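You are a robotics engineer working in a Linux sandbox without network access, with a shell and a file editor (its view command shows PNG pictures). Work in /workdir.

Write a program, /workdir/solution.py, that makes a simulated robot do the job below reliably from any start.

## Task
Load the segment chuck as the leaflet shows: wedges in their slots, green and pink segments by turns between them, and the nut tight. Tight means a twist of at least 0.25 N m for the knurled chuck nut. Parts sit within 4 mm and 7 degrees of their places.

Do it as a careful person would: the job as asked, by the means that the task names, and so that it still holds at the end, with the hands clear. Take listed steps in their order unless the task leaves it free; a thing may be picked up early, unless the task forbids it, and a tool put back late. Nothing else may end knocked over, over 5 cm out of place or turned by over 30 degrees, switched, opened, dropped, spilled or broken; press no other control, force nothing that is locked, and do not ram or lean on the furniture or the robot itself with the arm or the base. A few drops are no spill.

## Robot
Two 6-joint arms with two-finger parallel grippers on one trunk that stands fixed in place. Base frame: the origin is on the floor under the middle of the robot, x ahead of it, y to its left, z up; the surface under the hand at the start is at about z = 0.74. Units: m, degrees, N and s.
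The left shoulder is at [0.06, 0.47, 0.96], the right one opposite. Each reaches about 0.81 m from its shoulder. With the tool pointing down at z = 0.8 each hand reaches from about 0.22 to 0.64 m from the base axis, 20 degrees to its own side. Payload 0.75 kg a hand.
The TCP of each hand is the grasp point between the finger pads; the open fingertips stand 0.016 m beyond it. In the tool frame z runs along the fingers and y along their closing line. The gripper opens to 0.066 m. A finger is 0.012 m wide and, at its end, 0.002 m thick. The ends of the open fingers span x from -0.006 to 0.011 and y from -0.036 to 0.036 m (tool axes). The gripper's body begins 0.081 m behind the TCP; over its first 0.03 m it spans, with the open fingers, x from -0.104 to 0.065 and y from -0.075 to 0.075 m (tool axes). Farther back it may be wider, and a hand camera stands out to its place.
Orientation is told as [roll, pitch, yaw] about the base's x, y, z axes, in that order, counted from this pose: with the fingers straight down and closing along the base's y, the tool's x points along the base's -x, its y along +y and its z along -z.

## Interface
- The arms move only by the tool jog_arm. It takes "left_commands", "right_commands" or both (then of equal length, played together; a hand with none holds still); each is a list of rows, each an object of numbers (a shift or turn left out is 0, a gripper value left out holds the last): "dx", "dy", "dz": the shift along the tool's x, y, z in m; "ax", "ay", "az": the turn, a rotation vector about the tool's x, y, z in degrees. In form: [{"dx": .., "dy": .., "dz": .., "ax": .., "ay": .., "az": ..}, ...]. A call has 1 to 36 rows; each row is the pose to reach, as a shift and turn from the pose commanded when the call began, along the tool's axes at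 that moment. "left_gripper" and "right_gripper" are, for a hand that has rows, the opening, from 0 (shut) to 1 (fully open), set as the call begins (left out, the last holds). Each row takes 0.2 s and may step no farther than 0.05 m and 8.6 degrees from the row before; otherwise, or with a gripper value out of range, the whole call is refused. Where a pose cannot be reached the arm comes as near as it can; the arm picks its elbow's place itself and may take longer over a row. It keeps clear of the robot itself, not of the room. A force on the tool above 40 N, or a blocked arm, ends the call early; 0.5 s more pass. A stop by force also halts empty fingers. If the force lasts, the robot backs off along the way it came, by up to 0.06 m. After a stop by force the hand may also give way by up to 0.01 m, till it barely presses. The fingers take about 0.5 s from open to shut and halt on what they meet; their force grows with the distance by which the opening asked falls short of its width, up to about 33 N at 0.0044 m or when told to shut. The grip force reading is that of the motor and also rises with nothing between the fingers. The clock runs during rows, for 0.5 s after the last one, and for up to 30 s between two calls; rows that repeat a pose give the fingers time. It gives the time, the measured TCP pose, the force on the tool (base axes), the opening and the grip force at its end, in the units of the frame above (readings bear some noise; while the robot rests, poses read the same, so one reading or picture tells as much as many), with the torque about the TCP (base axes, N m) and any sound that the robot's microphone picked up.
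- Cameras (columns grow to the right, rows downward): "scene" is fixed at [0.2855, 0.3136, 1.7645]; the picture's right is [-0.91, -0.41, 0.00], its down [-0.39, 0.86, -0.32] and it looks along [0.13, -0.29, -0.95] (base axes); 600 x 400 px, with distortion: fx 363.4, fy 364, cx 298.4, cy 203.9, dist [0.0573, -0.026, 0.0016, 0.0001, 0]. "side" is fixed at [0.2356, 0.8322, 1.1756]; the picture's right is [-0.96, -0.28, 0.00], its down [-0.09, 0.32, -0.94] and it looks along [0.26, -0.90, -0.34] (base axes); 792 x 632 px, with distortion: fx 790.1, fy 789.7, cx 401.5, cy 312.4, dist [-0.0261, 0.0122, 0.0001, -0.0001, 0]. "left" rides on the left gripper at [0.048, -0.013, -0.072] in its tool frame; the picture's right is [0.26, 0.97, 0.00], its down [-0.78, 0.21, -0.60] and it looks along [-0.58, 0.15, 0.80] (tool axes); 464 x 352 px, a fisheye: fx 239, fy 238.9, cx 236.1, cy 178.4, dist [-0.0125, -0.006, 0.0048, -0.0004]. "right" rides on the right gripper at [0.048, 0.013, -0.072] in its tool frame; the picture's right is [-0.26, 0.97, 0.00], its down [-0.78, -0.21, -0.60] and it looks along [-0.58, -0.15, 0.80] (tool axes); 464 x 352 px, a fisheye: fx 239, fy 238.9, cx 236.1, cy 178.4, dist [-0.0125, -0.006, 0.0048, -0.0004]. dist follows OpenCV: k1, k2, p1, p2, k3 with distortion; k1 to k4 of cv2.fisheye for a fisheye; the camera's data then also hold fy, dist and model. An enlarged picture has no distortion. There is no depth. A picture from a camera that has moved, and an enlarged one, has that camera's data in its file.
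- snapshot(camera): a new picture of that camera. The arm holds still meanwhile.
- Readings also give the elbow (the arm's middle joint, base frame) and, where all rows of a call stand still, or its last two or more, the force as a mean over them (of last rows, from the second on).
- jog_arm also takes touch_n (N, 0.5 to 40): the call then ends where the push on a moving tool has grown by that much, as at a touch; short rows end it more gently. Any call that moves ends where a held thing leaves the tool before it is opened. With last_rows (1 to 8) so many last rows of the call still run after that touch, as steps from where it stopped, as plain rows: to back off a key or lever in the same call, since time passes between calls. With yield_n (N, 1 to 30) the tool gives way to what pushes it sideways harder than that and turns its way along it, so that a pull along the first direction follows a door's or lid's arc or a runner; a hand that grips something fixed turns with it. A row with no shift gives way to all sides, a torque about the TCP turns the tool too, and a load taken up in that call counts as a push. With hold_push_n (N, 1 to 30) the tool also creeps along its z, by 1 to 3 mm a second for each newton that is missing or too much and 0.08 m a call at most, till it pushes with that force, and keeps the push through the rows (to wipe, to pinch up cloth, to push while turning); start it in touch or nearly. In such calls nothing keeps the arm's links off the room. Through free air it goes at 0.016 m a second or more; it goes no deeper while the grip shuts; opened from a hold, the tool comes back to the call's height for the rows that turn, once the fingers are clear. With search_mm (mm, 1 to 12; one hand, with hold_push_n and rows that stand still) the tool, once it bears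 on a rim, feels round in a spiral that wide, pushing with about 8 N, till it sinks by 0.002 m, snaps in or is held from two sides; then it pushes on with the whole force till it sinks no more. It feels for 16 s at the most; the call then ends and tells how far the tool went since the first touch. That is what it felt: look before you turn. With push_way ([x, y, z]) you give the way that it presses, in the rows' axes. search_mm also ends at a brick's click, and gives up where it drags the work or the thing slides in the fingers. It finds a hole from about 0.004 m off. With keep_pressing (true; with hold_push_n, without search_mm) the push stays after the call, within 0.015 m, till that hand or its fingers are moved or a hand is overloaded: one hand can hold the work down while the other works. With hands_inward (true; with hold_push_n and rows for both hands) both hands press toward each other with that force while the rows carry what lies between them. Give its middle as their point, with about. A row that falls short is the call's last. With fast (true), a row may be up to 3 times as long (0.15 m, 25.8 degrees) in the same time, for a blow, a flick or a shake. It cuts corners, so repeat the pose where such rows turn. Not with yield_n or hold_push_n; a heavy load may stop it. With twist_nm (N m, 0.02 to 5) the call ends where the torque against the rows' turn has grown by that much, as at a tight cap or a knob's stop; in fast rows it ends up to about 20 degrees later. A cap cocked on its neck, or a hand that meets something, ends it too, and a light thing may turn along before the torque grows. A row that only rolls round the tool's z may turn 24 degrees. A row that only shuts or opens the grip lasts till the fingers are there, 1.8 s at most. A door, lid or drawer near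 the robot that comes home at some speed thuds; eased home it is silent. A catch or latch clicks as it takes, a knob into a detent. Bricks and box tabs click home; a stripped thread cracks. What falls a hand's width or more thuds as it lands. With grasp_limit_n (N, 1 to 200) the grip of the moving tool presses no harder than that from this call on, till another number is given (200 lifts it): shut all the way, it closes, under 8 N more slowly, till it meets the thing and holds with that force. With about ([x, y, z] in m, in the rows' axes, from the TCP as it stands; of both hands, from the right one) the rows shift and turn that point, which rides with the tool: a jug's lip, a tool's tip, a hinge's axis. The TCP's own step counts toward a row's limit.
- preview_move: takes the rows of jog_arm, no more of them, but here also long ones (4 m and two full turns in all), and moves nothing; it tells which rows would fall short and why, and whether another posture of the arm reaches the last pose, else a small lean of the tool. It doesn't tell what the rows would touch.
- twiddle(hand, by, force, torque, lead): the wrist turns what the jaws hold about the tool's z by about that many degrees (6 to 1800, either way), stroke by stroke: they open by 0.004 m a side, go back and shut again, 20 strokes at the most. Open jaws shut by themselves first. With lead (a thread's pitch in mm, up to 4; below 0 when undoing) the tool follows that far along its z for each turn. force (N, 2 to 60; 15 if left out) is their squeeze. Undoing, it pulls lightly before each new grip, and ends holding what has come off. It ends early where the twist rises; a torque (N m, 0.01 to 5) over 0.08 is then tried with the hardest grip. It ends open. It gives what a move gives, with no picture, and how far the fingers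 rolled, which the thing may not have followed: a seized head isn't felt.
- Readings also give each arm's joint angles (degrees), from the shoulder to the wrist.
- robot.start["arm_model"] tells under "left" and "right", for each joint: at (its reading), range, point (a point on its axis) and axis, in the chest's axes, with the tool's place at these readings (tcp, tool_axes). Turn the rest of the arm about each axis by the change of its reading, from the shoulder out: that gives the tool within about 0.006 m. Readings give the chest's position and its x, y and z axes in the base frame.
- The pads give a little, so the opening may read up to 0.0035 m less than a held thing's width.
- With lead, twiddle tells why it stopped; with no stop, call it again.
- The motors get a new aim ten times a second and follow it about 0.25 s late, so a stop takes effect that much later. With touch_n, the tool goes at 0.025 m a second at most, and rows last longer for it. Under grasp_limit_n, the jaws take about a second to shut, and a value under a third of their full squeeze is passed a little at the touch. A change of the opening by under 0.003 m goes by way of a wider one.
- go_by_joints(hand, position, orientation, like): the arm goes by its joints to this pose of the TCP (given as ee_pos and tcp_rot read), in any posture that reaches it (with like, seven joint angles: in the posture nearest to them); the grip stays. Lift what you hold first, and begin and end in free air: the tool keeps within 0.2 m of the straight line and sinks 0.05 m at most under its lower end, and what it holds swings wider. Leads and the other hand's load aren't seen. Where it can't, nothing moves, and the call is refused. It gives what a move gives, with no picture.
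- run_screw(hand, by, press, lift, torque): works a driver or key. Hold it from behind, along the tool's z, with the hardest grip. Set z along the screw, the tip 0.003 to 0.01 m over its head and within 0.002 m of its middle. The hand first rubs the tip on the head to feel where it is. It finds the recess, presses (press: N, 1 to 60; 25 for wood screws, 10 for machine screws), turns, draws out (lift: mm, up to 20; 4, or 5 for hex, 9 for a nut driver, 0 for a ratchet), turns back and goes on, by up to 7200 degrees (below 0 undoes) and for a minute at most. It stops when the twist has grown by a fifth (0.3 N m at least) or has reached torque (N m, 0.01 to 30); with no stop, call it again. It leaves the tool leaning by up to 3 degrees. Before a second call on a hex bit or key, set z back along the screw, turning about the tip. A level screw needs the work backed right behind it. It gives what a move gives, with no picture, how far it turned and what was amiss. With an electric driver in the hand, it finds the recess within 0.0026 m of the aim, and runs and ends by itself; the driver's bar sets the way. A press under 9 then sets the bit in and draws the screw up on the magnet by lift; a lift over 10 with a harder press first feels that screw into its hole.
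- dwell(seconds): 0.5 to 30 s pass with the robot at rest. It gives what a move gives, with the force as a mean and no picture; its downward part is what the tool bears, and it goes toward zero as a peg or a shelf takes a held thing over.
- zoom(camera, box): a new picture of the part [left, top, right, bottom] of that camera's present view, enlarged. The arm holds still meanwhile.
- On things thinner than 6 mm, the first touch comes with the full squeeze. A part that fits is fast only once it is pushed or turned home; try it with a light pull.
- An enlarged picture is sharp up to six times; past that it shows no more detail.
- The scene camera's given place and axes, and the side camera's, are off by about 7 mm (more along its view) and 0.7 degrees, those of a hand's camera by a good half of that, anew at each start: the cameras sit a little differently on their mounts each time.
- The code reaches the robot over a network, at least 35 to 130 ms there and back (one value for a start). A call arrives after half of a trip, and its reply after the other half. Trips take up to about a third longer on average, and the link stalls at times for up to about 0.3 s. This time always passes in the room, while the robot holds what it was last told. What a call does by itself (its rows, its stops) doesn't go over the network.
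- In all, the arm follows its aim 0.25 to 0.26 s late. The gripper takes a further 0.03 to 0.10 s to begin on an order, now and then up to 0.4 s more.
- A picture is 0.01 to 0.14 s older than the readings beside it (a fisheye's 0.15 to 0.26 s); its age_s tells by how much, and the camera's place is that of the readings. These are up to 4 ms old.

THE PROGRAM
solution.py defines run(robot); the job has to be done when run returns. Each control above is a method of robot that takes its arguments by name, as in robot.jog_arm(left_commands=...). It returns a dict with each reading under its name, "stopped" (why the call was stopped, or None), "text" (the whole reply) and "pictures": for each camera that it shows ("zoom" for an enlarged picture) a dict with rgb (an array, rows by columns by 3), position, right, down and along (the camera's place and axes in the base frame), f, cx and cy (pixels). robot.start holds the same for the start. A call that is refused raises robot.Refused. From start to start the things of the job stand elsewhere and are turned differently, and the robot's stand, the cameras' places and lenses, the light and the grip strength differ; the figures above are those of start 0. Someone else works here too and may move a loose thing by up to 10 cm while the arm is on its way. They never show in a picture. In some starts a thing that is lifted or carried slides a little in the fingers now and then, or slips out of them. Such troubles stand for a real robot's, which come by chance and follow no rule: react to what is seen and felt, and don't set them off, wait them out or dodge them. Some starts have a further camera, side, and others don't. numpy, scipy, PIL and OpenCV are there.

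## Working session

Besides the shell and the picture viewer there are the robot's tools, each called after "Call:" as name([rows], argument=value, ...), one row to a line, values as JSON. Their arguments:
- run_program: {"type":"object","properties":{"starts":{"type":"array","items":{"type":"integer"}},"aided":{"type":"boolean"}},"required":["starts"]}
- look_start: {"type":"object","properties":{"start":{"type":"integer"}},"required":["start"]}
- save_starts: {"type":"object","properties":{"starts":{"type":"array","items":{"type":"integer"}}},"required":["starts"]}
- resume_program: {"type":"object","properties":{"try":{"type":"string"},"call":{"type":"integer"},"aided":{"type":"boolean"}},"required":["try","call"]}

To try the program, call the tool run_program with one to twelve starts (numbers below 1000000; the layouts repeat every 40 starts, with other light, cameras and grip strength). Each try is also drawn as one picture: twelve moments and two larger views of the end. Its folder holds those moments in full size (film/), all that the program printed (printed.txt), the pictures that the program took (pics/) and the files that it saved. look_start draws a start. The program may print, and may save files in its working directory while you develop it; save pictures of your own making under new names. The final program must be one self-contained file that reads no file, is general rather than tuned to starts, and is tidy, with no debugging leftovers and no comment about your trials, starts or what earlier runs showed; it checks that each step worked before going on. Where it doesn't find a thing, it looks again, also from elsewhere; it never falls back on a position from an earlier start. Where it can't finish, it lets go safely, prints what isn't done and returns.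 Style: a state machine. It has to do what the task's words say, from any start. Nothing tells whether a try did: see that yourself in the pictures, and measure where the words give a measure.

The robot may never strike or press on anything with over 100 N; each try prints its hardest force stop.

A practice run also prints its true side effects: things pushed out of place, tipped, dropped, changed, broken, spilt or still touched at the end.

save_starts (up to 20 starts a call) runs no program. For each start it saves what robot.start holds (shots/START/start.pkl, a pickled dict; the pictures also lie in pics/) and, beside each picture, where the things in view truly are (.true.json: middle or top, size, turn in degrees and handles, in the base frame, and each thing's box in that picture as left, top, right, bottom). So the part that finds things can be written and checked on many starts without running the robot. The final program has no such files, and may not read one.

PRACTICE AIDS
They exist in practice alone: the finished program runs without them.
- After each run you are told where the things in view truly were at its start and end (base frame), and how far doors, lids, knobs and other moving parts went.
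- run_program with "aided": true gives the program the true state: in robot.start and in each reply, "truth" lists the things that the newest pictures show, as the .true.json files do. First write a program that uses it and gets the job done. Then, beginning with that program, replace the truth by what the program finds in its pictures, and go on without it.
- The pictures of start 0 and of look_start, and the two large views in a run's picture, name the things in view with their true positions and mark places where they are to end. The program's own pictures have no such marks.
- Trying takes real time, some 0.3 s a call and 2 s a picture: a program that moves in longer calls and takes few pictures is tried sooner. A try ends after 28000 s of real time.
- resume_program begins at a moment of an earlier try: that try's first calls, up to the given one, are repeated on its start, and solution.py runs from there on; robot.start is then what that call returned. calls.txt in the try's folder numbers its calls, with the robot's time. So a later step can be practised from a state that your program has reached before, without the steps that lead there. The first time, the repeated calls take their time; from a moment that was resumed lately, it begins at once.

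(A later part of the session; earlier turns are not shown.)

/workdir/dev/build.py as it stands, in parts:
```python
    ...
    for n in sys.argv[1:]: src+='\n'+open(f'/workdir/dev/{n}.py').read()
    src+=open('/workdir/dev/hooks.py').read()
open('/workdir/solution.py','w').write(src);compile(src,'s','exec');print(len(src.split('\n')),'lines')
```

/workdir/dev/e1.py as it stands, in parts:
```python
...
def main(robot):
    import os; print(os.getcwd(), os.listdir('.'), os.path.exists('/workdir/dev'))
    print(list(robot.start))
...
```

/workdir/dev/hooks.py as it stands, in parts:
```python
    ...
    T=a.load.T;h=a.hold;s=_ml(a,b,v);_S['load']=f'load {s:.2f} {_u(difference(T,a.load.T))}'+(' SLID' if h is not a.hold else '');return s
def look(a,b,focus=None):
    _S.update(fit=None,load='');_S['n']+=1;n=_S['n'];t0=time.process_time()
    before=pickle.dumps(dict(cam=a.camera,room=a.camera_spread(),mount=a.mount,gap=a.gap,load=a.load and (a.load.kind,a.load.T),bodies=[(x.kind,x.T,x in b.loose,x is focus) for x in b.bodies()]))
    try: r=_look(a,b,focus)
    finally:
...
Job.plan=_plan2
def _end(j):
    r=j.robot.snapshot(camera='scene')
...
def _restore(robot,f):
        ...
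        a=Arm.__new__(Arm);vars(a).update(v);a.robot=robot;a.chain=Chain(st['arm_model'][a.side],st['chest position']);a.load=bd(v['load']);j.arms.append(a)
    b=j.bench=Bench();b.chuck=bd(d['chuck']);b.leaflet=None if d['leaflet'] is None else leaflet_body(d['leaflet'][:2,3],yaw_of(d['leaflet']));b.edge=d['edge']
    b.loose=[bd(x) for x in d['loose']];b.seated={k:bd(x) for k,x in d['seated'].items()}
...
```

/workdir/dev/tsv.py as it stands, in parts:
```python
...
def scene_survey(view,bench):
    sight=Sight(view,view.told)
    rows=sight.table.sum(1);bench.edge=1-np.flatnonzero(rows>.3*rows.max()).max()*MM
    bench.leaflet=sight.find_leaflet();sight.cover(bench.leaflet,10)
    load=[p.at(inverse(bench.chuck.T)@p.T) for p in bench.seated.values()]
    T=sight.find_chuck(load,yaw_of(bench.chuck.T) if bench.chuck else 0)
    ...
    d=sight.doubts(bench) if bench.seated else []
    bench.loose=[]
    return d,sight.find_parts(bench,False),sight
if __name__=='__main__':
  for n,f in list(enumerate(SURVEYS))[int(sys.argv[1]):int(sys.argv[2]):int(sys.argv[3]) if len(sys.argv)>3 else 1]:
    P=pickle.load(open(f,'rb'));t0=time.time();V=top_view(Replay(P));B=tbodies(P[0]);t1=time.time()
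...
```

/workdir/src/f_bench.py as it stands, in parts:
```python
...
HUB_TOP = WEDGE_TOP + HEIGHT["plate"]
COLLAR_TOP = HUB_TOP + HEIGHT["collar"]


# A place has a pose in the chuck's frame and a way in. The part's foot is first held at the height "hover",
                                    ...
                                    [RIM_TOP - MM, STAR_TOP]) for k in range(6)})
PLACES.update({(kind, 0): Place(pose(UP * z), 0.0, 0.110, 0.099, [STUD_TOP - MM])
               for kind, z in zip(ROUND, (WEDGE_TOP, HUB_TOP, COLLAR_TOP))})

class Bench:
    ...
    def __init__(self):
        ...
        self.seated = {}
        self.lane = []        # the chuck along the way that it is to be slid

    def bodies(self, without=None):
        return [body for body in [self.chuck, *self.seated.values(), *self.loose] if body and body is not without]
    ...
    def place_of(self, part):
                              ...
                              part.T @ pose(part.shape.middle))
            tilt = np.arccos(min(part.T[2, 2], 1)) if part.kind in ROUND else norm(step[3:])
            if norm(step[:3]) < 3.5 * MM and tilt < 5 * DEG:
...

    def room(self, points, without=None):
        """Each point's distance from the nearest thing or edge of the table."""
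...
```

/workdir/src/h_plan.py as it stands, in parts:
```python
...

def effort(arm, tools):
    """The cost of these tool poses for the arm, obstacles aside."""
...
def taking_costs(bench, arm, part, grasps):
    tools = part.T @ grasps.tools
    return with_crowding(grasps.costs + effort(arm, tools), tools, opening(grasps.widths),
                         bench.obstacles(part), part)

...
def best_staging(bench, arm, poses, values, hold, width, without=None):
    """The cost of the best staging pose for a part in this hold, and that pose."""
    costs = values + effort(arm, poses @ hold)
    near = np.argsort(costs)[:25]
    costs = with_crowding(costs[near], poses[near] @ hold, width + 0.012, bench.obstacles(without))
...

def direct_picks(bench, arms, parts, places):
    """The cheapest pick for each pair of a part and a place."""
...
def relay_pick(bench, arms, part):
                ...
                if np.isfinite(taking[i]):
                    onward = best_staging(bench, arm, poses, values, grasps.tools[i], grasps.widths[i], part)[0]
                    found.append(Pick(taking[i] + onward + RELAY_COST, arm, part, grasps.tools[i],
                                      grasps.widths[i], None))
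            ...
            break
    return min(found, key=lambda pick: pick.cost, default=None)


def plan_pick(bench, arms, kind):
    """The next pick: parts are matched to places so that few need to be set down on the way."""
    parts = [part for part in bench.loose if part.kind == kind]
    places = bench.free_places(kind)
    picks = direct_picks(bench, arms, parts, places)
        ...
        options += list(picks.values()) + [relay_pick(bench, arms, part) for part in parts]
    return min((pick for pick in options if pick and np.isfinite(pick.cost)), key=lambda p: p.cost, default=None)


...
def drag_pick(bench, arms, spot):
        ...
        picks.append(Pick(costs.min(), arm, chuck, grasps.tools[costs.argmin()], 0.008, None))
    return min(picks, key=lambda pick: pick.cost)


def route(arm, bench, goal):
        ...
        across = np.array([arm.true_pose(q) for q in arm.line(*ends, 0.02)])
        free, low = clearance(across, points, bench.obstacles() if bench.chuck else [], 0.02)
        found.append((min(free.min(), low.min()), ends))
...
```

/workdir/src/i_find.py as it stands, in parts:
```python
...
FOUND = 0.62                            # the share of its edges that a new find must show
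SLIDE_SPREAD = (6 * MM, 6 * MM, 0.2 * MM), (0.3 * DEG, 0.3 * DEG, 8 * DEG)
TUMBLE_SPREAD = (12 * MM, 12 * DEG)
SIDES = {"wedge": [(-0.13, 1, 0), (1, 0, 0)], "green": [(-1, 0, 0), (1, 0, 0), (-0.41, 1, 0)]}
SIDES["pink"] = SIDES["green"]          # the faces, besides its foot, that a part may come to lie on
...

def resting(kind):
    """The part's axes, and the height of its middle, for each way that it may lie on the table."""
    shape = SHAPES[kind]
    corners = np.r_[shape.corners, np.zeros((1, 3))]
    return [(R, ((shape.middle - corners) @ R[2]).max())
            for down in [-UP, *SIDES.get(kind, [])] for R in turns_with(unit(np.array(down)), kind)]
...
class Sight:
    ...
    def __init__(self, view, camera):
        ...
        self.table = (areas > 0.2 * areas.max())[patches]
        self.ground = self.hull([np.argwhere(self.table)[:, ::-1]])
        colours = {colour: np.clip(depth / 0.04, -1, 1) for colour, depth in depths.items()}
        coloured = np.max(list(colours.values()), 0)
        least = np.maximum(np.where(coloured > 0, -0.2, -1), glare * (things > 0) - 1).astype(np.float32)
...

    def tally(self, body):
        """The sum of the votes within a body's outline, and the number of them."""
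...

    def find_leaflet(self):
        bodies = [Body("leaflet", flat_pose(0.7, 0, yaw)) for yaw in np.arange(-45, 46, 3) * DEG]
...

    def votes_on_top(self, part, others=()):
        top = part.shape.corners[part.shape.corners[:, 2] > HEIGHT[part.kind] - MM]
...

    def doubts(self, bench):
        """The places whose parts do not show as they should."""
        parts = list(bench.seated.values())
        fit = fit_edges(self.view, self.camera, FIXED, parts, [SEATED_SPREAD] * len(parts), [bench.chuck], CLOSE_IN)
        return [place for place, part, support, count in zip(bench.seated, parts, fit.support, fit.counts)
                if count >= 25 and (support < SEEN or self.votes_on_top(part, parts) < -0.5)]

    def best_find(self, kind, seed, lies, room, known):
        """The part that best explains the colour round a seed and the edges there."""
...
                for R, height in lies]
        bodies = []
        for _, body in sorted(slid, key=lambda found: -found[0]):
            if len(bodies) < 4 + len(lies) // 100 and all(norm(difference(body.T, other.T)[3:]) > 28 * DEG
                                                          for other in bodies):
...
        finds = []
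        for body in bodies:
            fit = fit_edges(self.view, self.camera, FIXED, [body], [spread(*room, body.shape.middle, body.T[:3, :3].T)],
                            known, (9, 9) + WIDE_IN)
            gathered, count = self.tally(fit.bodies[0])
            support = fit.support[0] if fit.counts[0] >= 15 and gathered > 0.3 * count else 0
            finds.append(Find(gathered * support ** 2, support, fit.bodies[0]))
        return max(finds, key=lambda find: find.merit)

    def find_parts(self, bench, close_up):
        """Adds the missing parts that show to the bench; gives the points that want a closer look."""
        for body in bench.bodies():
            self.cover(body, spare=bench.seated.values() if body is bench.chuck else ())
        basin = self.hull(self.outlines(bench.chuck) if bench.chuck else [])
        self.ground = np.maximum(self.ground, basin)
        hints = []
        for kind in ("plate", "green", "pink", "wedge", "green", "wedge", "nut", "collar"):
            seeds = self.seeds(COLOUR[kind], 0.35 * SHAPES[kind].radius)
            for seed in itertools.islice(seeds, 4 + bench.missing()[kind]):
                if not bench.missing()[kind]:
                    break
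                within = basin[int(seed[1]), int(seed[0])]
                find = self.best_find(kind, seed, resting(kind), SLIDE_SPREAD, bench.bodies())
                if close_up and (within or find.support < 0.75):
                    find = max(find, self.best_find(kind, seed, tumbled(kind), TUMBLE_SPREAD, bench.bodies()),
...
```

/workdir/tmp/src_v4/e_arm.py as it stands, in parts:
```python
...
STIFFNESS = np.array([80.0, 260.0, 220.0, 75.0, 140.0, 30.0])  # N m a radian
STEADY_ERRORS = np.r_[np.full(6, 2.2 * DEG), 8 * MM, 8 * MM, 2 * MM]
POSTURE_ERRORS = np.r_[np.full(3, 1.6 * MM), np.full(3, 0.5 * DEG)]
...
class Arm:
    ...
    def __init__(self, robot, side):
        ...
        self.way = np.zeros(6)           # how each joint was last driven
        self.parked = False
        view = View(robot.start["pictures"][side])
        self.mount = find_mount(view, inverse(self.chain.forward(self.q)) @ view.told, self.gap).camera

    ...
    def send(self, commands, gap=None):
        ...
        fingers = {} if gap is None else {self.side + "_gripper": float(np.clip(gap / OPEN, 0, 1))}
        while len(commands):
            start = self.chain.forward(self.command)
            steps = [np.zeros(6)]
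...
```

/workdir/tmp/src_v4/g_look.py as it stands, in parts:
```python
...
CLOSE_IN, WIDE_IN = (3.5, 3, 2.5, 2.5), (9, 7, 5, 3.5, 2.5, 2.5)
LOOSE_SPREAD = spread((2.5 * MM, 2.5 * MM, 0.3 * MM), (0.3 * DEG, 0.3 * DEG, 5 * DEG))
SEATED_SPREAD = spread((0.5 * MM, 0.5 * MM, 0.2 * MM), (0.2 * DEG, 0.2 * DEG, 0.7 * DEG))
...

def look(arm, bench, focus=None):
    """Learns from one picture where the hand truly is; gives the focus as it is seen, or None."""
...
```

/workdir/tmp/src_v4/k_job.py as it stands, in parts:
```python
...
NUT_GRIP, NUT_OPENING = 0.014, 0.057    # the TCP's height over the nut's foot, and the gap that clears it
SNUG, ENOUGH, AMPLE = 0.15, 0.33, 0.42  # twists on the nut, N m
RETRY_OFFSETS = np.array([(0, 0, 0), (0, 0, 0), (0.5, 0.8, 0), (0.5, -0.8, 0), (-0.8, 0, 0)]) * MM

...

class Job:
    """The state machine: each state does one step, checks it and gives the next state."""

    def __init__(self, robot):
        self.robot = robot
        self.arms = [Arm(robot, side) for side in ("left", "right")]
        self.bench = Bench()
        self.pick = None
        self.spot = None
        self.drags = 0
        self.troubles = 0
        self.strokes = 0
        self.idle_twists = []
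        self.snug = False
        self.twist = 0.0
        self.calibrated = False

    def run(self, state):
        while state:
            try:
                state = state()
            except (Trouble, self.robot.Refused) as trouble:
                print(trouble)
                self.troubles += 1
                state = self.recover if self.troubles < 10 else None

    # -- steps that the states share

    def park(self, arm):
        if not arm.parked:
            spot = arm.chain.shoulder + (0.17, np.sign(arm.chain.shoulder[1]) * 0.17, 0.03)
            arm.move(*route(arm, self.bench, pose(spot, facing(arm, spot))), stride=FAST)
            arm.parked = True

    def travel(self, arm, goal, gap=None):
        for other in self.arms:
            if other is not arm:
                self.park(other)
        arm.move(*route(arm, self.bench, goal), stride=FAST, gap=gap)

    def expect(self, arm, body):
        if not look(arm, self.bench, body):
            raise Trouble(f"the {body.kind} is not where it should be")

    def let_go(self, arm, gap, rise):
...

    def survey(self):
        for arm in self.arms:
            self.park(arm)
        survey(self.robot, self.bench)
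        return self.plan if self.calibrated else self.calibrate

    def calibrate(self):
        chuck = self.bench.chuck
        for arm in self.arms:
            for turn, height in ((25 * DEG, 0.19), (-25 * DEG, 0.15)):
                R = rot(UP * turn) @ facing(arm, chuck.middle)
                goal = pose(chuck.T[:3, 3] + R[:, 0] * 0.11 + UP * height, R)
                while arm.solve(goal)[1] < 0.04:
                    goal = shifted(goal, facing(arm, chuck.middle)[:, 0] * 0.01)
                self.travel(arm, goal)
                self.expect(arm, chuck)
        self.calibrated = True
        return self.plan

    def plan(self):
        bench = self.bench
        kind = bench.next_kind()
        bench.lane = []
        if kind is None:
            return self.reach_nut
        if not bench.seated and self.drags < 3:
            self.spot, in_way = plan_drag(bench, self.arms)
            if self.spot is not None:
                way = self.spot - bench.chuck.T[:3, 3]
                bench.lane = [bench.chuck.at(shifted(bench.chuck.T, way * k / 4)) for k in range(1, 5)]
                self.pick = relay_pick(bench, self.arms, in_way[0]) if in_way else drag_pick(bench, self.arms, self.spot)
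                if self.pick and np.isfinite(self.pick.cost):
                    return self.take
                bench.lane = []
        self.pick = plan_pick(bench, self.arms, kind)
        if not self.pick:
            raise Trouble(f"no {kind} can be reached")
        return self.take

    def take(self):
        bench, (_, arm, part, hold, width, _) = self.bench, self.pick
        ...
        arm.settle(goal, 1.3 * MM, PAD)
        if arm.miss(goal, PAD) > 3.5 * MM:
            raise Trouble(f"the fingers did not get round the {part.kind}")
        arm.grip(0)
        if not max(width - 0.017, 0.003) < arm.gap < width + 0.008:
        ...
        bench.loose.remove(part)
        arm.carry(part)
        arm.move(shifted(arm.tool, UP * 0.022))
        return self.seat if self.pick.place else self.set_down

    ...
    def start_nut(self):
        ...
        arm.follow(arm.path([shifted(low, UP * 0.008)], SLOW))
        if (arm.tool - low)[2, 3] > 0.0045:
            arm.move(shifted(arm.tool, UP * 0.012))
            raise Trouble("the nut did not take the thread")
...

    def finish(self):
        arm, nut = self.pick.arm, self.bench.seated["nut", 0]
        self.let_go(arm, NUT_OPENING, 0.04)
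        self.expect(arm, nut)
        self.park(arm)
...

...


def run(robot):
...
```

View /workdir/tmp/o.png

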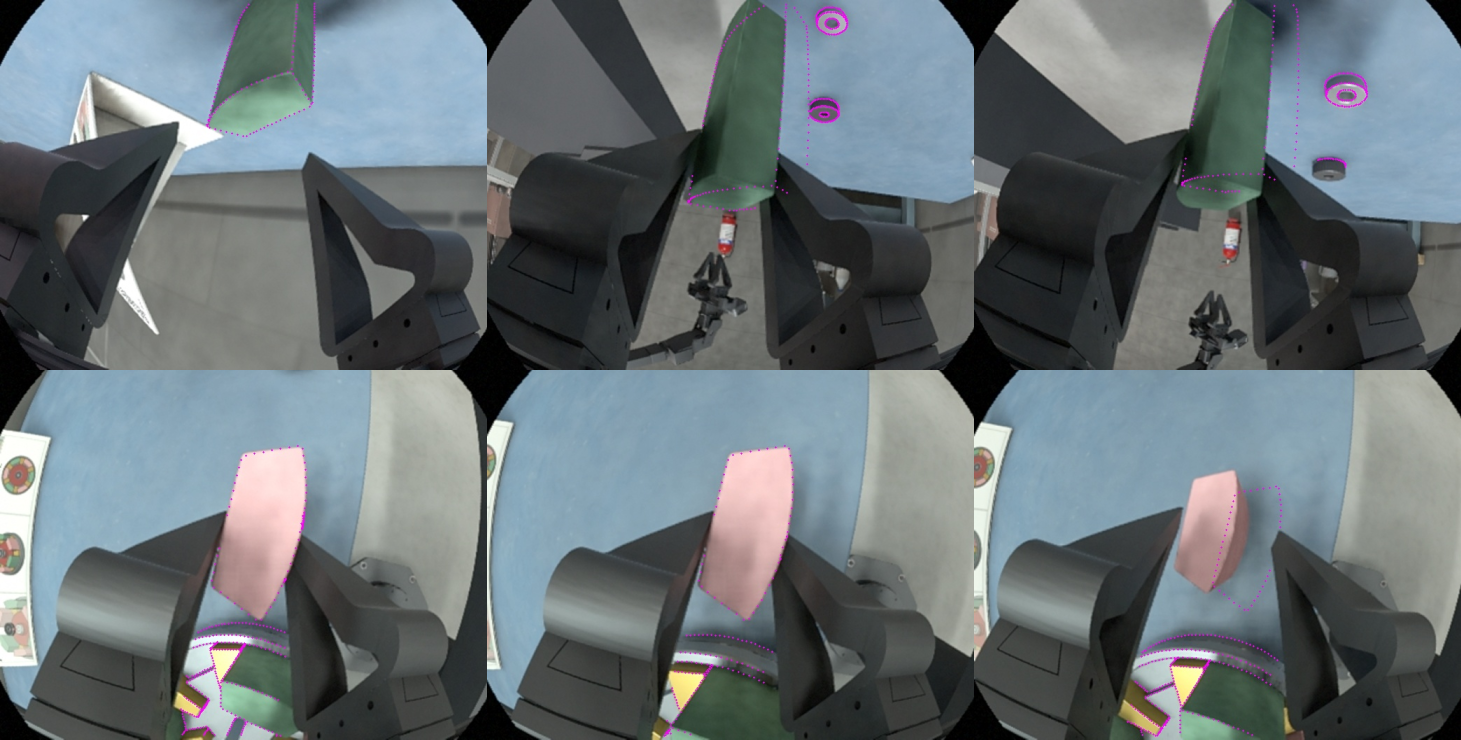

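```bash
cd /workdir && python3 - <<'E'
import sys;sys.path.insert(0,'/workdir/dev')
from sub import *
f='i_find.py'
between(f,'    def find_leaflet(','    def votes_on_top','''    def near_edge(self):
        """The x of the table's near edge, in a top view."""
        widths = self.table.sum(1)
        pixel = np.array([0, np.flatnonzero(widths >= 0.3 * widths.max()).max()])
        return self.view.on_plane(self.camera, pixel, TABLE_Z)[0]

    def find_leaflet(self):
        bodies = [Body("leaflet", flat_pose(0.7, 0, yaw)) for yaw in np.arange(-45, 46, 3) * DEG]
        for reach in (0.8, 0.15, 0.08):
            counts, bodies = zip(*(self.slide("any", body, reach) for body in bodies))
        return bodies[np.argmax(counts)]

    def find_chuck(self, bench):
        """Looks for the chuck with the parts that it holds; tells whether it shows."""
        load = [part.at(inverse(bench.chuck.T) @ part.T) for part in bench.seated.values()]
        chuck = Body("chuck", flat_pose(0, 0, yaw_of(bench.chuck.T) if bench.chuck else 0))
        turns = np.arange(-180, 180, 6) * DEG if load else np.arange(-30, 30, 6) * DEG
        for seed in itertools.islice(self.seeds("any", 0.06), 3):
            chuck = self.moved_to(chuck, seed, chuck.middle[2])
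            for reach in (0.4, 0.1):
                chuck = self.slide("any", chuck, reach)[1]
            poses = [chuck.T @ pose(R=rot(UP * turn)) for turn in turns]
            if load:
                agreement = [np.mean([self.votes_on_top(part.at(T @ part.T)) for part in load]) for T in poses]
                poses = [poses[np.argmax(agreement - 0.05 * abs(turns))]]
            support, T = max((self.fit_chuck(T, load) for T in poses), key=lambda found: found[0])
            if support > SEEN:
                bench.move_chuck(T)
                return True
        return False

''')
between(f,'    def doubts(',None,'''    def doubts(self, bench):
        """The places whose parts do not show as they should."""
        parts = list(bench.seated.values())
        if not parts:
            return set()
        fit = fit_edges(self.view, self.camera, FIXED, parts, [SEATED_SPREAD] * len(parts), [bench.chuck], CLOSE_IN)
        return {place for place, part, support, count in zip(bench.seated, parts, fit.support, fit.counts)
                if count >= 25 and (support < SEEN or self.votes_on_top(part, parts) < -0.5)}

    def guesses(self, kind, seed, lies):
        """The few unlike poses at which a part's outline best covers the colour round a seed."""
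        slid = [self.slide(COLOUR[kind], self.moved_to(Body(kind, pose(R=R)), seed, TABLE_Z + height), 0.45)
                for R, height in lies]
        bodies = []
        for _, body in sorted(slid, key=lambda found: -found[0]):
            if len(bodies) < 4 + len(lies) // 80 and all(norm(difference(body.T, other.T)[3:]) > 25 * DEG
                                                         for other in bodies):
                bodies.append(self.slide(COLOUR[kind], body, 0.1)[1])
        return bodies


def try_guess(sights, bench, body, freedom):
    """Fits a guess to the first picture and holds it against the others; it must also rest on something."""
    gathered, supports = 0.0, []
    for i, sight in enumerate(sights):
        room = spread(*freedom, body.shape.middle, body.T[:3, :3].T) / (8 if i else 1)
        fit = fit_edges(sight.view, sight.camera, FIXED, [body], [room], bench.bodies(),
                        STEP_DOWN if i else (9, 9) + WIDE_IN)
        votes, count = sight.tally(fit.bodies[0])
        if fit.counts[0] >= 15:
            body = fit.bodies[0]
            gathered += votes
            supports.append(fit.support[0] if votes > 0.3 * count else 0)
    points = apply(body.T, np.r_[body.shape.corners, body.shape.edges[:, :3]])
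    gap = min([points[:, 2].min() - TABLE_Z] + [other.distance(points).min() for other in bench.bodies()])
    support = np.mean(supports) if supports and min(supports) > SEEN and abs(gap) < 7 * MM else 0
    return Find(gathered * support ** 3, support, body)


def find_parts(sights, bench):
    """Adds the missing parts that these pictures show to the bench; gives the points that want a closer look.

    One picture will do for a part that stands on the table; any other is taken only from two.
    """
    for sight in sights:
        sight.cover_known(bench)
    hints = []
    for kind, first in itertools.product(("plate", "green", "pink", "wedge", "green", "nut", "collar"), sights):
        order = sorted(sights, key=lambda sight: sight is not first)
        for seed in itertools.islice(first.seeds(COLOUR[kind], 0.35 * SHAPES[kind].radius), 4 + bench.missing()[kind]):
            if not bench.missing()[kind]:
                break
            trials = [(resting(kind), SLIDING, 1.15)]
            if len(sights) > 1 and first.basin[int(seed[1]), int(seed[0])]:
                trials += [(resting(kind, LEVELS.get(kind, FLOOR)), SLIDING, 1.15), (tumbled(kind), TUMBLING, 1.0)]
            find = max(((try_guess(order, bench, body, freedom), favour) for lies, freedom, favour in trials
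                        for body in first.guesses(kind, seed, lies)), key=lambda pair: pair[0].merit * pair[1])[0]
            if find.support > FOUND and (len(sights) > 1 or bench.stands_free(find.body)):
                bench.add(find.body)
                for sight in sights:
                    sight.cover(find.body)
            else:
                hints.append((kind, first.view.on_plane(first.camera, seed, TABLE_Z + 0.03)))
    points = []
    for kind, point in hints:
        if bench.missing()[kind] and all(norm(point - other) > 0.07 for other in points):
            points.append(point)
    return points


''')
sub(f,'''    def tally(self''','''    def cover_known(self, bench):
        for body in bench.obstacles():
            self.cover(body, 10 if body is bench.leaflet else 3, bench.seated.values() if body is bench.chuck else ())
        self.basin = cv2.dilate(self.hull(self.outlines(bench.chuck) if bench.chuck else []), np.ones((41, 41)))
        self.ground = np.maximum(self.ground, self.basin)

    def tally(self''')
sub(f,'''        self.ground = self.hull([np.argwhere(self.table)[:, ::-1]])
''','''        self.ground = self.hull([np.argwhere(self.table)[:, ::-1]])
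        self.basin = np.zeros_like(self.ground)
''')
sub(f,'''SLIDE_SPREAD = (6 * MM, 6 * MM, 0.2 * MM), (0.3 * DEG, 0.3 * DEG, 8 * DEG)
TUMBLE_SPREAD = (12 * MM, 12 * DEG)
''','''SLIDING = (10 * MM, 10 * MM, 0.5 * MM), (0.5 * DEG, 0.5 * DEG, 10 * DEG)
TUMBLING = 12 * MM, 12 * DEG
''')
sub(f,'''def resting(kind):
    """The part's axes, and the height of its middle, for each way that it may lie on the table."""''','''def resting(kind, level=0.0):
    """The part's axes, and the height of its middle, for each way that it may lie on a level surface."""''')
sub(f,"(R, ((shape.middle - corners) @ R[2]).max())","(R, level + ((shape.middle - corners) @ R[2]).max())")

f='f_bench.py'
sub(f,'''COLLAR_TOP = HUB_TOP + HEIGHT["collar"]

''','''COLLAR_TOP = HUB_TOP + HEIGHT["collar"]
LEVELS = {"plate": WEDGE_TOP, "collar": HUB_TOP, "nut": COLLAR_TOP}
''')
sub(f,'''[STUD_TOP - MM])
               for kind, z in zip(ROUND, (WEDGE_TOP, HUB_TOP, COLLAR_TOP))})''','''[STUD_TOP - MM]) for kind, z in LEVELS.items()})''')
sub(f,'''        self.lane = []        # the chuck along the way that it is to be slid
''','''        self.lane = []        # the chuck along the way that it is to be slid
        self.mishaps = []     # tool poses at which something has gone wrong
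''')
sub(f,'''            tilt = np.arccos''','''            if part.kind == "nut":
                step[2] -= np.clip(step[2], 0, STUD_TOP - COLLAR_TOP)
            tilt = np.arccos''')
sub(f,'''    def room(self''','''    def shyness(self, tools):
        """A cost for tool poses that are like those at which something has gone wrong."""
        return sum(5 * np.exp(-norm(tools[:, :3, 3] - T[:3, 3]) / 0.02 - norm(tools[:, :3, 2] - T[:3, 2]) / 0.25)
                   for T in self.mishaps)

    def room(self''')

f='g_look.py'
sub(f,'LOOSE_SPREAD = spread((2.5 * MM, 2.5 * MM, 0.3 * MM)','LOOSE_SPREAD = spread((4 * MM, 4 * MM, 0.3 * MM)')
between(f,'def look(',None,'''def leeway(bench, body, focus):
    """The spread of a body's pose."""
    if body is bench.chuck:
        return FIXED
    if body in bench.loose:
        return LOOSE_SPREAD if bench.stands_free(body) else spread(1.5 * MM, 1.5 * DEG, body.shape.middle)
    return NUT_SPREAD if body.kind == "nut" else LET_GO_SPREAD if body is focus else SEATED_SPREAD


def look(arm, bench, focus=None, view=None):
    """Learns from one picture where the hand and the focus truly are; tells whether they showed as expected."""
    view = view or arm.picture()
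    if arm.load:
        if measure_load(arm, bench, view) < SEEN:
            return False
        view.riders.append(arm.load.at(inverse(arm.mount) @ arm.load.T))
    camera, room = arm.camera, arm.camera_spread()
    bodies = [body for body in bench.bodies() if body is focus or norm(body.middle - camera[:3, 3]) < 0.4
              and view.shows(view.project(apply(inverse(camera) @ body.T, body.shape.corners)), 0).any()]
    if not bodies:
        return False
    spreads = [leeway(bench, body, focus) for body in bodies]
    distance = norm((focus or bodies[0]).middle - camera[:3, 3])
    width = 3 * norm(room[:2] + distance * np.array([room[4], -room[3]])).max() + (7 if focus in bench.loose else 3) * MM
    shifts = grid((width, width, 0), width / 10) @ camera[:3, :3].T
    anchors = [camera] + [body.T for body in bodies]
    starts = search_shift(view, camera, bodies, [], shifts, 2.0, 1 if width < 0.016 else 3)
    fit = max((fit_edges(view, start, room, bodies, spreads, reaches=WIDE_IN, anchors=anchors)
               for start in [camera] + starts), key=total)
    seen = (fit.support > SEEN) & (fit.counts >= 8)
    if fit.counts[seen].sum() < 0.4 * fit.counts.sum() or not seen.any():
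        return False
    proof = [body is focus or focus is bench.chuck and body not in bench.loose for body in bodies]
    if focus and fit.counts[seen & proof].sum() <= 0.5 * fit.counts[proof].sum():
        return False
    arm.learn(fit)
    for body, found, good, count in zip(bodies, fit.bodies, seen, fit.counts):
        if good and body is not bench.chuck and (body is focus or count >= 40 and body not in bench.loose):
            body.T = found.T
    return True


''')

f='e_arm.py'
sub(f,'8 * MM, 8 * MM, 2 * MM]','12 * MM, 12 * MM, 2 * MM]')
sub(f,'''        self.parked = False
        view =''','''        self.parked = False
        self.shut = False
        view =''')
sub(f,'''        while len(commands):
            start''','''        self.shut = self.shut if gap is None else gap == 0
        while len(commands):
            start''')

f='h_plan.py'
sub(f,'''    return with_crowding(grasps.costs + effort(arm, tools), tools, opening(grasps.widths),
''','''    return with_crowding(grasps.costs + effort(arm, tools) + bench.shyness(tools), tools, opening(grasps.widths),
''')
sub(f,'''    costs = values + effort(arm, poses @ hold)
''','''    costs = values + effort(arm, poses @ hold) + bench.shyness(poses @ hold)
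''')
sub(f,'''def effort(arm''','''def squared(kind, hold):
    """A hold after the fingers have turned the part's faces square to them."""
    if kind in ROUND:
        return hold
    closing = hold[:3, 1]
    axis = max((X, -X, Y, -Y), key=lambda axis: axis @ closing)
    R = Rotation.align_vectors([axis], [closing])[0].as_matrix()
    return pose(apply(hold, PAD) - R @ hold[:3, :3] @ PAD, R @ hold[:3, :3])


def effort(arm''')
sub(f,'''                    onward = best_staging(bench, arm, poses, values, grasps.tools[i], grasps.widths[i], part)[0]
''','''                    hold = squared(part.kind, grasps.tools[i])
                    onward = best_staging(bench, arm, poses, values, hold, grasps.widths[i], part)[0]
''')
sub(f,'''    return min(found, key=lambda pick: pick.cost, default=None)


def plan_pick(bench, arms, kind):
    """The next pick: parts are matched to places so that few need to be set down on the way."""
    parts = [part for part in bench.loose if part.kind == kind]
''','''    return cheapest(found)


def stray_pick(bench, arms, part):
    """The same for a part that has fallen; one that is alike at both ends may be stood on either."""
    poses = [part.T]
    if part.kind not in ("plate", "nut"):
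        poses.append(part.T @ pose(UP * HEIGHT[part.kind], rot(X * np.pi)))
    found = []
    for T in poses:
        part.T = T
        found.append((relay_pick(bench, arms, part), T))
    pick, part.T = min(found, key=lambda option: option[0].cost if option[0] else np.inf)
    return pick


def plan_pick(bench, arms, kind):
    """The next pick: parts are matched to places so that few need to be set down on the way."""
    parts = [part for part in bench.loose if part.kind == kind and bench.stands_free(part)]
    if not parts:
        return None
''')
sub(f,'''    return min((pick for pick in options if pick and np.isfinite(pick.cost)), key=lambda p: p.cost, default=None)
''','''    return cheapest(options)
''')
sub(f,'''    return min(picks, key=lambda pick: pick.cost)
''','''    return cheapest(picks)
''')
sub(f,'''def direct_picks(''','''def cheapest(picks):
    return min((pick for pick in picks if pick and np.isfinite(pick.cost)), key=lambda pick: pick.cost, default=None)


def direct_picks(''')
sub(f,'bench.obstacles() if bench.chuck else [], 0.02)','bench.obstacles(), 0.02)')

f='k_job.py'
between(f,'class Job:','    def park(','''class Job:
    """The state machine: each state does one step, checks it and gives the next state."""

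    def __init__(self, robot):
        self.robot = robot
        self.arms = [Arm(robot, side) for side in ("left", "right")]
        self.bench = Bench()
        self.lost = True          # whether the chuck is still to be found
        self.doubts = set()       # places whose parts want a closer look
        self.viewpoints = []
        self.calibrated = False
        self.inspected = False
        self.pick = None
        self.spot = None
        self.drags = 0
        self.progress = 0         # the most parts that have been in place
        self.tries = 0            # picks and troubles since then
        self.strokes = 0
        self.idle_twists = []
        self.snug = False
        self.twist = 0.0          # the most that the nut has been tightened with, once it was down
        self.finished = False

    def run(self, state):
        while state and self.tries < MOST_TRIES + 6:
            try:
                state = state()
            except (Trouble, self.robot.Refused) as trouble:
                print(f"Trouble: {trouble}.")
                self.tries += 1
                state = self.recover
        self.report()

    def report(self):
        placed = Counter(part.kind for place, part in self.bench.seated.items() if place not in self.doubts)
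        undone = [f"{count} {kind} not in place" for kind, count in (Counter(ORDER) - placed).items()]
        undone += ["nut not tight"] * (not self.finished or self.twist < TIGHT)
        print("Not done: " + ", ".join(undone) if undone else f"Done: the nut is tight at {self.twist:.2f} N m.")

    # -- steps that the states share

''')
sub(f,'''            raise Trouble(f"the {body.kind} is not where it should be")
''','''            raise Trouble(f"the {body.kind} does not show as it should")

    def overlook(self, arm, point, turn, back, height):
        """Brings the open hand to where its camera looks down at a point."""
        R = rot(UP * turn) @ facing(arm, point)
        goal = at_height(pose(point + R[:, 0] * back, R), height)
        while arm.solve(goal)[1] < 0.04:
            goal = shifted(goal, facing(arm, goal[:3, 3])[:, 0] * 0.01)
        self.travel(arm, goal, OPEN)
''')
between(f,'    def survey(self)','    def take(self)','''    def survey(self):
        """Takes stock with the scene camera, and notes where a hand's camera should look for what it misses."""
        bench = self.bench
        for arm in self.arms:
            self.park(arm)
        view = top_view(self.robot)
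        sight = Sight(view, view.told)
        bench.edge, bench.leaflet, bench.loose = sight.near_edge(), sight.find_leaflet(), []
        sight.cover(bench.leaflet, 10)
        self.lost = not sight.find_chuck(bench)
        self.doubts = set() if self.lost else sight.doubts(bench)
        hints = [bench.seated[place].middle for place in self.doubts] + find_parts([sight], bench)
        self.viewpoints = [(point, *stance) for stance in STANCES for point in hints[:3]]
        self.viewpoints += [(point, *STANCES[0]) for point in [body.middle for body in bench.bodies()[:1]] + SWEEP]
        return self.search

    def search(self):
        """Looks from two sides with a hand's camera at the next viewpoint, as long as anything is amiss."""
        bench = self.bench
        if not self.lost and not self.calibrated:
            return self.calibrate
        if not self.viewpoints or not (self.lost or self.doubts or bench.missing()) or self.tries > MOST_TRIES:
            return self.plan
        point, turns, back = self.viewpoints.pop(0)
        arm = min(self.arms, key=lambda arm: norm(point - arm.chain.shoulder))
        sights = []
        for turn in turns:
            self.overlook(arm, point, turn * DEG, back, 0.17)
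            view = arm.picture()
            look(arm, bench, view=view)
            sights.append(Sight(view, arm.camera))
        if self.lost:
            sights[0].cover(bench.leaflet, 10)
            self.lost = not sights[0].find_chuck(bench)
            return self.search
        near = {place for place in self.doubts if norm((bench.seated[place].middle - point)[:2]) < 0.05}
        if ("plate", 0) not in bench.seated:
            for place in near & (sights[0].doubts(bench) | sights[1].doubts(bench)):
                del bench.seated[place]
        self.doubts -= near
        self.viewpoints[:0] = [(hint, *STANCES[1]) for hint in find_parts(sights, bench)[:1]
                               if turns is STANCES[0][0] and norm(hint - point) < 0.25]
        return self.search

    def calibrate(self):
        """Lets each hand look at the chuck, which shows how far its readings are off."""
        for arm in self.arms:
            for turn, height in ((25 * DEG, 0.19), (-25 * DEG, 0.15)):
                self.overlook(arm, self.bench.chuck.middle, turn, 0.11, height)
                self.expect(arm, self.bench.chuck)
        self.calibrated = True
        return self.search

    def plan(self):
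        bench = self.bench
        kind = bench.next_kind()
        self.tries = 0 if len(bench.seated) > self.progress else self.tries + 1
        self.progress = max(self.progress, len(bench.seated))
        if self.finished or self.tries > MOST_TRIES:
            return self.rest
        if self.lost:
            raise Trouble("the chuck is not found")
        if kind is None:
            return self.reach_nut
        bench.lane = []
        strays = (stray_pick(bench, self.arms, part) for part in bench.loose if not bench.stands_free(part))
        self.pick = next(filter(None, strays), None)
        if not self.pick and kind == "plate" and not self.inspected:
            self.inspected = True
            return self.survey
        if not self.pick and not bench.seated and self.drags < 3:
            self.pick = self.plan_lane()
        self.pick = self.pick or plan_pick(bench, self.arms, kind)
        if not self.pick:
            raise Trouble(f"no {kind} is found within reach")
        return self.take

    def plan_lane(self):
        """The pick that slides the empty chuck within both arms' reach, or clears its way, if there is need."""
        bench = self.bench
        self.spot, in_way = plan_drag(bench, self.arms)
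        if self.spot is None:
            return None
        way = self.spot - bench.chuck.T[:3, 3]
        bench.lane = [bench.chuck.at(shifted(bench.chuck.T, way * k / 4)) for k in range(1, 5)]
        pick = relay_pick(bench, self.arms, in_way[0]) if in_way else drag_pick(bench, self.arms, self.spot)
        if not pick:
            bench.lane = []
        return pick

''')
sub(f,'''        arm.carry(part)
        arm.move(shifted(arm.tool, UP * 0.022))
''','''        arm.carry(part.at(part.T @ hold @ inverse(squared(part.kind, hold))))
        arm.move(shifted(arm.tool, UP * 0.022))
        if arm.gap < 0.006:
            raise Trouble(f"the {part.kind} slipped out of the fingers")
''')
sub(f,'''        if arm.miss(goal, PAD) > 3.5 * MM:
''','''        if arm.miss(goal, PAD) > 3.5 * MM:
            bench.mishaps.append(goal)
''')
sub(f,'''        if (arm.tool - low)[2, 3] > 0.0045:
''','''        if (arm.tool - low)[2, 3] > 0.0045 and arm.force[2] > -10:
''')
between(f,'    def finish(self)','def run(robot)','''    def finish(self):
        arm, nut = self.pick.arm, self.bench.seated["nut", 0]
        self.let_go(arm, NUT_OPENING, 0.04)
        self.expect(arm, nut)
        if nut.T[2, 3] > TABLE_Z + COLLAR_TOP + 0.004:
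            self.twist = 0.0
        self.finished = True
        return self.survey

    def rest(self):
        for arm in self.arms:
            self.park(arm)
        return None

    def recover(self):
        """Puts down what a hand still holds, frees the hands and takes stock anew."""
        bench = self.bench
        for arm in self.arms:
            arm.read(self.robot.dwell(seconds=0.5))
            if arm.load and arm.gap > 0.006:
                bench.mishaps.append(arm.tool)
                part = arm.load.at(arm.tool @ arm.load.T)
                if not bench.place_of(part) and self.tries < MOST_TRIES + 3:
                    arm.move(shifted(arm.tool, UP * 0.03))
                    return self.set_down
                bench.add(part)
            if not arm.parked:
                self.let_go(arm, max(arm.gap + 0.009 * arm.shut, 0.02), 0.03)
        return self.survey


''')
sub(f,'''SNUG, ENOUGH, AMPLE = 0.15, 0.33, 0.42  # twists on the nut, N m
''','''SNUG, TIGHT, ENOUGH, AMPLE = 0.15, 0.25, 0.33, 0.42   # twists on the nut, N m
MOST_TRIES = 18
STANCES = [((-32, 32), 0.11), ((-65, 10), 0.05), ((65, -10), 0.05)]   # two turns of the hand, and how far back it stands
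SWEEP = [np.array([x, y, TABLE_Z]) for y in (0.45, 0.15, -0.15, -0.45) for x in (0.36, 0.60)]
''')

f='/workdir/dev/hooks.py'
sub(f,'def look(a,b,focus=None):','def look(a,b,focus=None,view=None):')
sub(f,'r=_look(a,b,focus)','r=_look(a,b,focus,view)')
sub(f,"b.leaflet=None if d['leaflet'] is None else leaflet_body(d['leaflet'][:2,3],yaw_of(d['leaflet']))","b.leaflet=None if d['leaflet'] is None else Body('leaflet',d['leaflet'])")
sub(f,'''def _end(j):''','''_tv=top_view;_fp=find_parts;_tg=try_guess
def top_view(r):
    v=_tv(r);pickle.dump((dict(rgb=v.rgb,f=v.focus[0],cx=v.centre[0],cy=v.centre[1],position=v.told[:3,3],right=-Y,down=-X,along=-UP),_S['lastpic'].get('truth')),open(f'top_{_S["calls"]:03d}.pkl','wb'));return v
def _bstate(b):
    bd=lambda x:x and (x.kind,x.T.copy())
    return dict(chuck=bd(b.chuck),leaflet=bd(b.leaflet),edge=b.edge,loose=[bd(x) for x in b.loose],seated={k:bd(x) for k,x in b.seated.items()})
def find_parts(ss,b):
    old=b.bodies();st=_bstate(b);t0=time.process_time();h=_fp(ss,b)
    if len(ss)>1: pickle.dump((st,_S['n'],[s.camera for s in ss]),open(f'find_{_S["calls"]:03d}.pkl','wb'))
    ims=[_overlay(s.view,s.camera,b.bodies(),1.5 if len(ss)>1 else 1) for s in ss];cv2.imwrite(f'find_{_S["calls"]:03d}.jpg',np.hstack(ims)[...,::-1])
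    new=[x for x in b.bodies() if x not in old]
    print('  found',len(new),[(x.kind,x.middle.round(3).tolist(),round(np.arccos(np.clip(x.T[2,2],-1,1))/DEG),x in b.loose) for x in new if len(ss)>1],'missing',dict(b.missing()),'hints',[p[:2].round(2).tolist() for p in h],'doubts',_S['job'].doubts,'lost',_S['job'].lost,'chuck',b.chuck and b.chuck.T[:2,3].round(3).tolist(),f'edge {b.edge:.3f} {time.process_time()-t0:.1f}s')
    if len(ss)>1 and _S['lastpic'].get('truth'): print('  truth',[(_KIND[t['name']],t['centre'],t['tilt']) for t in _things(_S['lastpic']) if t['tilt']>3 or any(norm(x.middle-t['centre'])<.02 for x in new)])
    return h
def _end(j):''')
sub('/workdir/dev/tsv.py','''    rows=sight.table.sum(1);bench.edge=1-np.flatnonzero(rows>.3*rows.max()).max()*MM
''','''    bench.edge=sight.near_edge()
''')
between('/workdir/dev/tsv.py','    load=[p.at','if __name__','''    bench.loose=[]
    if not sight.find_chuck(bench): print('NO CHUCK')
    return sight.doubts(bench),find_parts([sight],bench),sight
''')
E
(python3 dev/tsv.py 8 54 2 > tmp/a.txt 2>&1 & python3 dev/tsv.py 9 54 2 > tmp/b.txt 2>&1; wait); sort -n tmp/a.txt tmp/b.txt | sed 's/survey_//; s/leaf.*ch / /' | grep -vE "\{\} set\(\) 0"; cat tmp/a.txt tmp/b.txt | wc -l;  sort -n tmp/a.txt tmp/b.txt | grep -o "max \[[^]]*\]" | tr -d 'max[]' | sort -n | tail -3
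cat > dev/scenes.py <<'E'
from tsv import *
class Raw:
    def __init__(s,n): s.start=pickle.load(open(f'/workdir/shots/{n}/start.pkl','rb'))
    def zoom(s,**k): return dict(pictures=dict(zoom=s.start['pictures']['scene']))
if __name__=='__main__':
    out={}
    for n in range(40):
        V=top_view(Raw(n));S=Sight(V,V.told);out[n]=(S.near_edge(),S.find_leaflet().T);print(n,round(out[n][0],3),out[n][1][:2,3],round(yaw_of(out[n][1])/DEG),truth(n)[0].T[:2,3],end=' | ',flush=True)
    pickle.dump(out,open('/workdir/tmp/scenes.pkl','wb'))
E
python3 dev/scenes.py
```

```text
25 start114/426 edge 0.286  [0.5 0.1] max [0.8 0.1] {'pink': 1} set() 1 1.4 2.2s
43 start83/408 edge 0.291  [0.7 0.3] max [0.7 1.3] {'green': 1} set() 0 1.4 1.7s
46
 1.4 1.1
 1.4 1.5
 2.8 1.2
0 0.26 [ 0.73 -0.1 ] -6 [ 0.51 -0.07] | 1 0.183 [0.58 0.03] 0 [0.41 0.05] | 2 0.236 [ 0.69 -0.09] 3 [ 0.47 -0.05] | 3 0.311 [ 0.74 -0.22] 12 [ 0.51 -0.1 ] | 4 0.185 [ 0.62 -0.05] 3 [0.45 0.02] | 5 0.236 [ 0.7  -0.02] -6 [ 0.48 -0.07] | 6 0.196 [0.62 0.19] -15 [0.37 0.06] | 7 0.244 [0.71 0.01] -3 [ 0.51 -0.04] | 8 0.239 [ 0.61 -0.22] 6 [ 0.4  -0.14] | 9 0.249 [ 0.7  -0.13] 6 [ 0.49 -0.15] | 10 0.284 [ 0.69 -0.07] -3 [ 0.52 -0.07] | 11 0.25 [ 0.71 -0.1 ] 3 [ 0.51 -0.03] | 12 0.245 [ 0.68 -0.05] 0 [0.48 0.04] | 13 0.189 [ 0.65 -0.08] -6 [0.43 0.  ] | 14 0.185 [ 0.6  -0.04] -9 [ 0.41 -0.09] | 15 0.197 [0.62 0.08] -3 [ 0.44 -0.  ] | 16 0.258 [ 0.67 -0.05] 12 [0.4  0.03] | 17 0.193 [ 0.63 -0.2 ] 3 [ 0.37 -0.1 ] | 18 0.31 [0.66 0.08] 3 [0.49 0.03] | 19 0.262 [ 0.66 -0.08] 15 [ 0.4  -0.05] | 20 0.202 [ 0.65 -0.1 ] -3 [ 0.4 -0.1] | 21 0.239 [ 0.68 -0.07] 6 [ 0.44 -0.09] | 22 0.25 [0.66 0.14] -9 [ 0.46 -0.01] | 23 0.301 [0.76 0.01] 6 [ 0.55 -0.06] | 24 0.258 [ 0.65 -0.09] -6 [ 0.44 -0.05] | 25 0.262 [ 0.7  -0.21] 12 [ 0.42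 -0.1 ] | 26 0.286 [ 0.76 -0.07] 3 [ 0.55 -0.09] | 27 0.247 [0.65 0.07] -6 [ 0.44 -0.04] | 28 0.193 [0.54 0.14] -3 [ 0.44 -0.01] | 29 0.233 [0.65 0.03] 9 [ 0.49 -0.07] | 30 0.256 [0.72 0.04] 0 [0.53 0.03] | 31 0.287 [0.66 0.09] -3 [ 0.46 -0.  ] | 32 0.194 [ 0.59 -0.07] 0 [ 0.42 -0.04] | 33 0.204 [0.68 0.02] 6 [0.47 0.01] | 34 0.279 [ 0.73 -0.08] 12 [ 0.52 -0.15] | 35 0.196 [ 0.64 -0.03] -6 [ 0.37 -0.13] | 36 0.311 [0.72 0.  ] 3 [0.56 0.04] | 37 0.237 [ 0.63 -0.05] -3 [ 0.46 -0.07] | 38 0.262 [ 0.73 -0.12] -9 [ 0.47 -0.05] | 39 0.297 [ 0.76 -0.06] 0 [ 0.58 -0.01] | 
```

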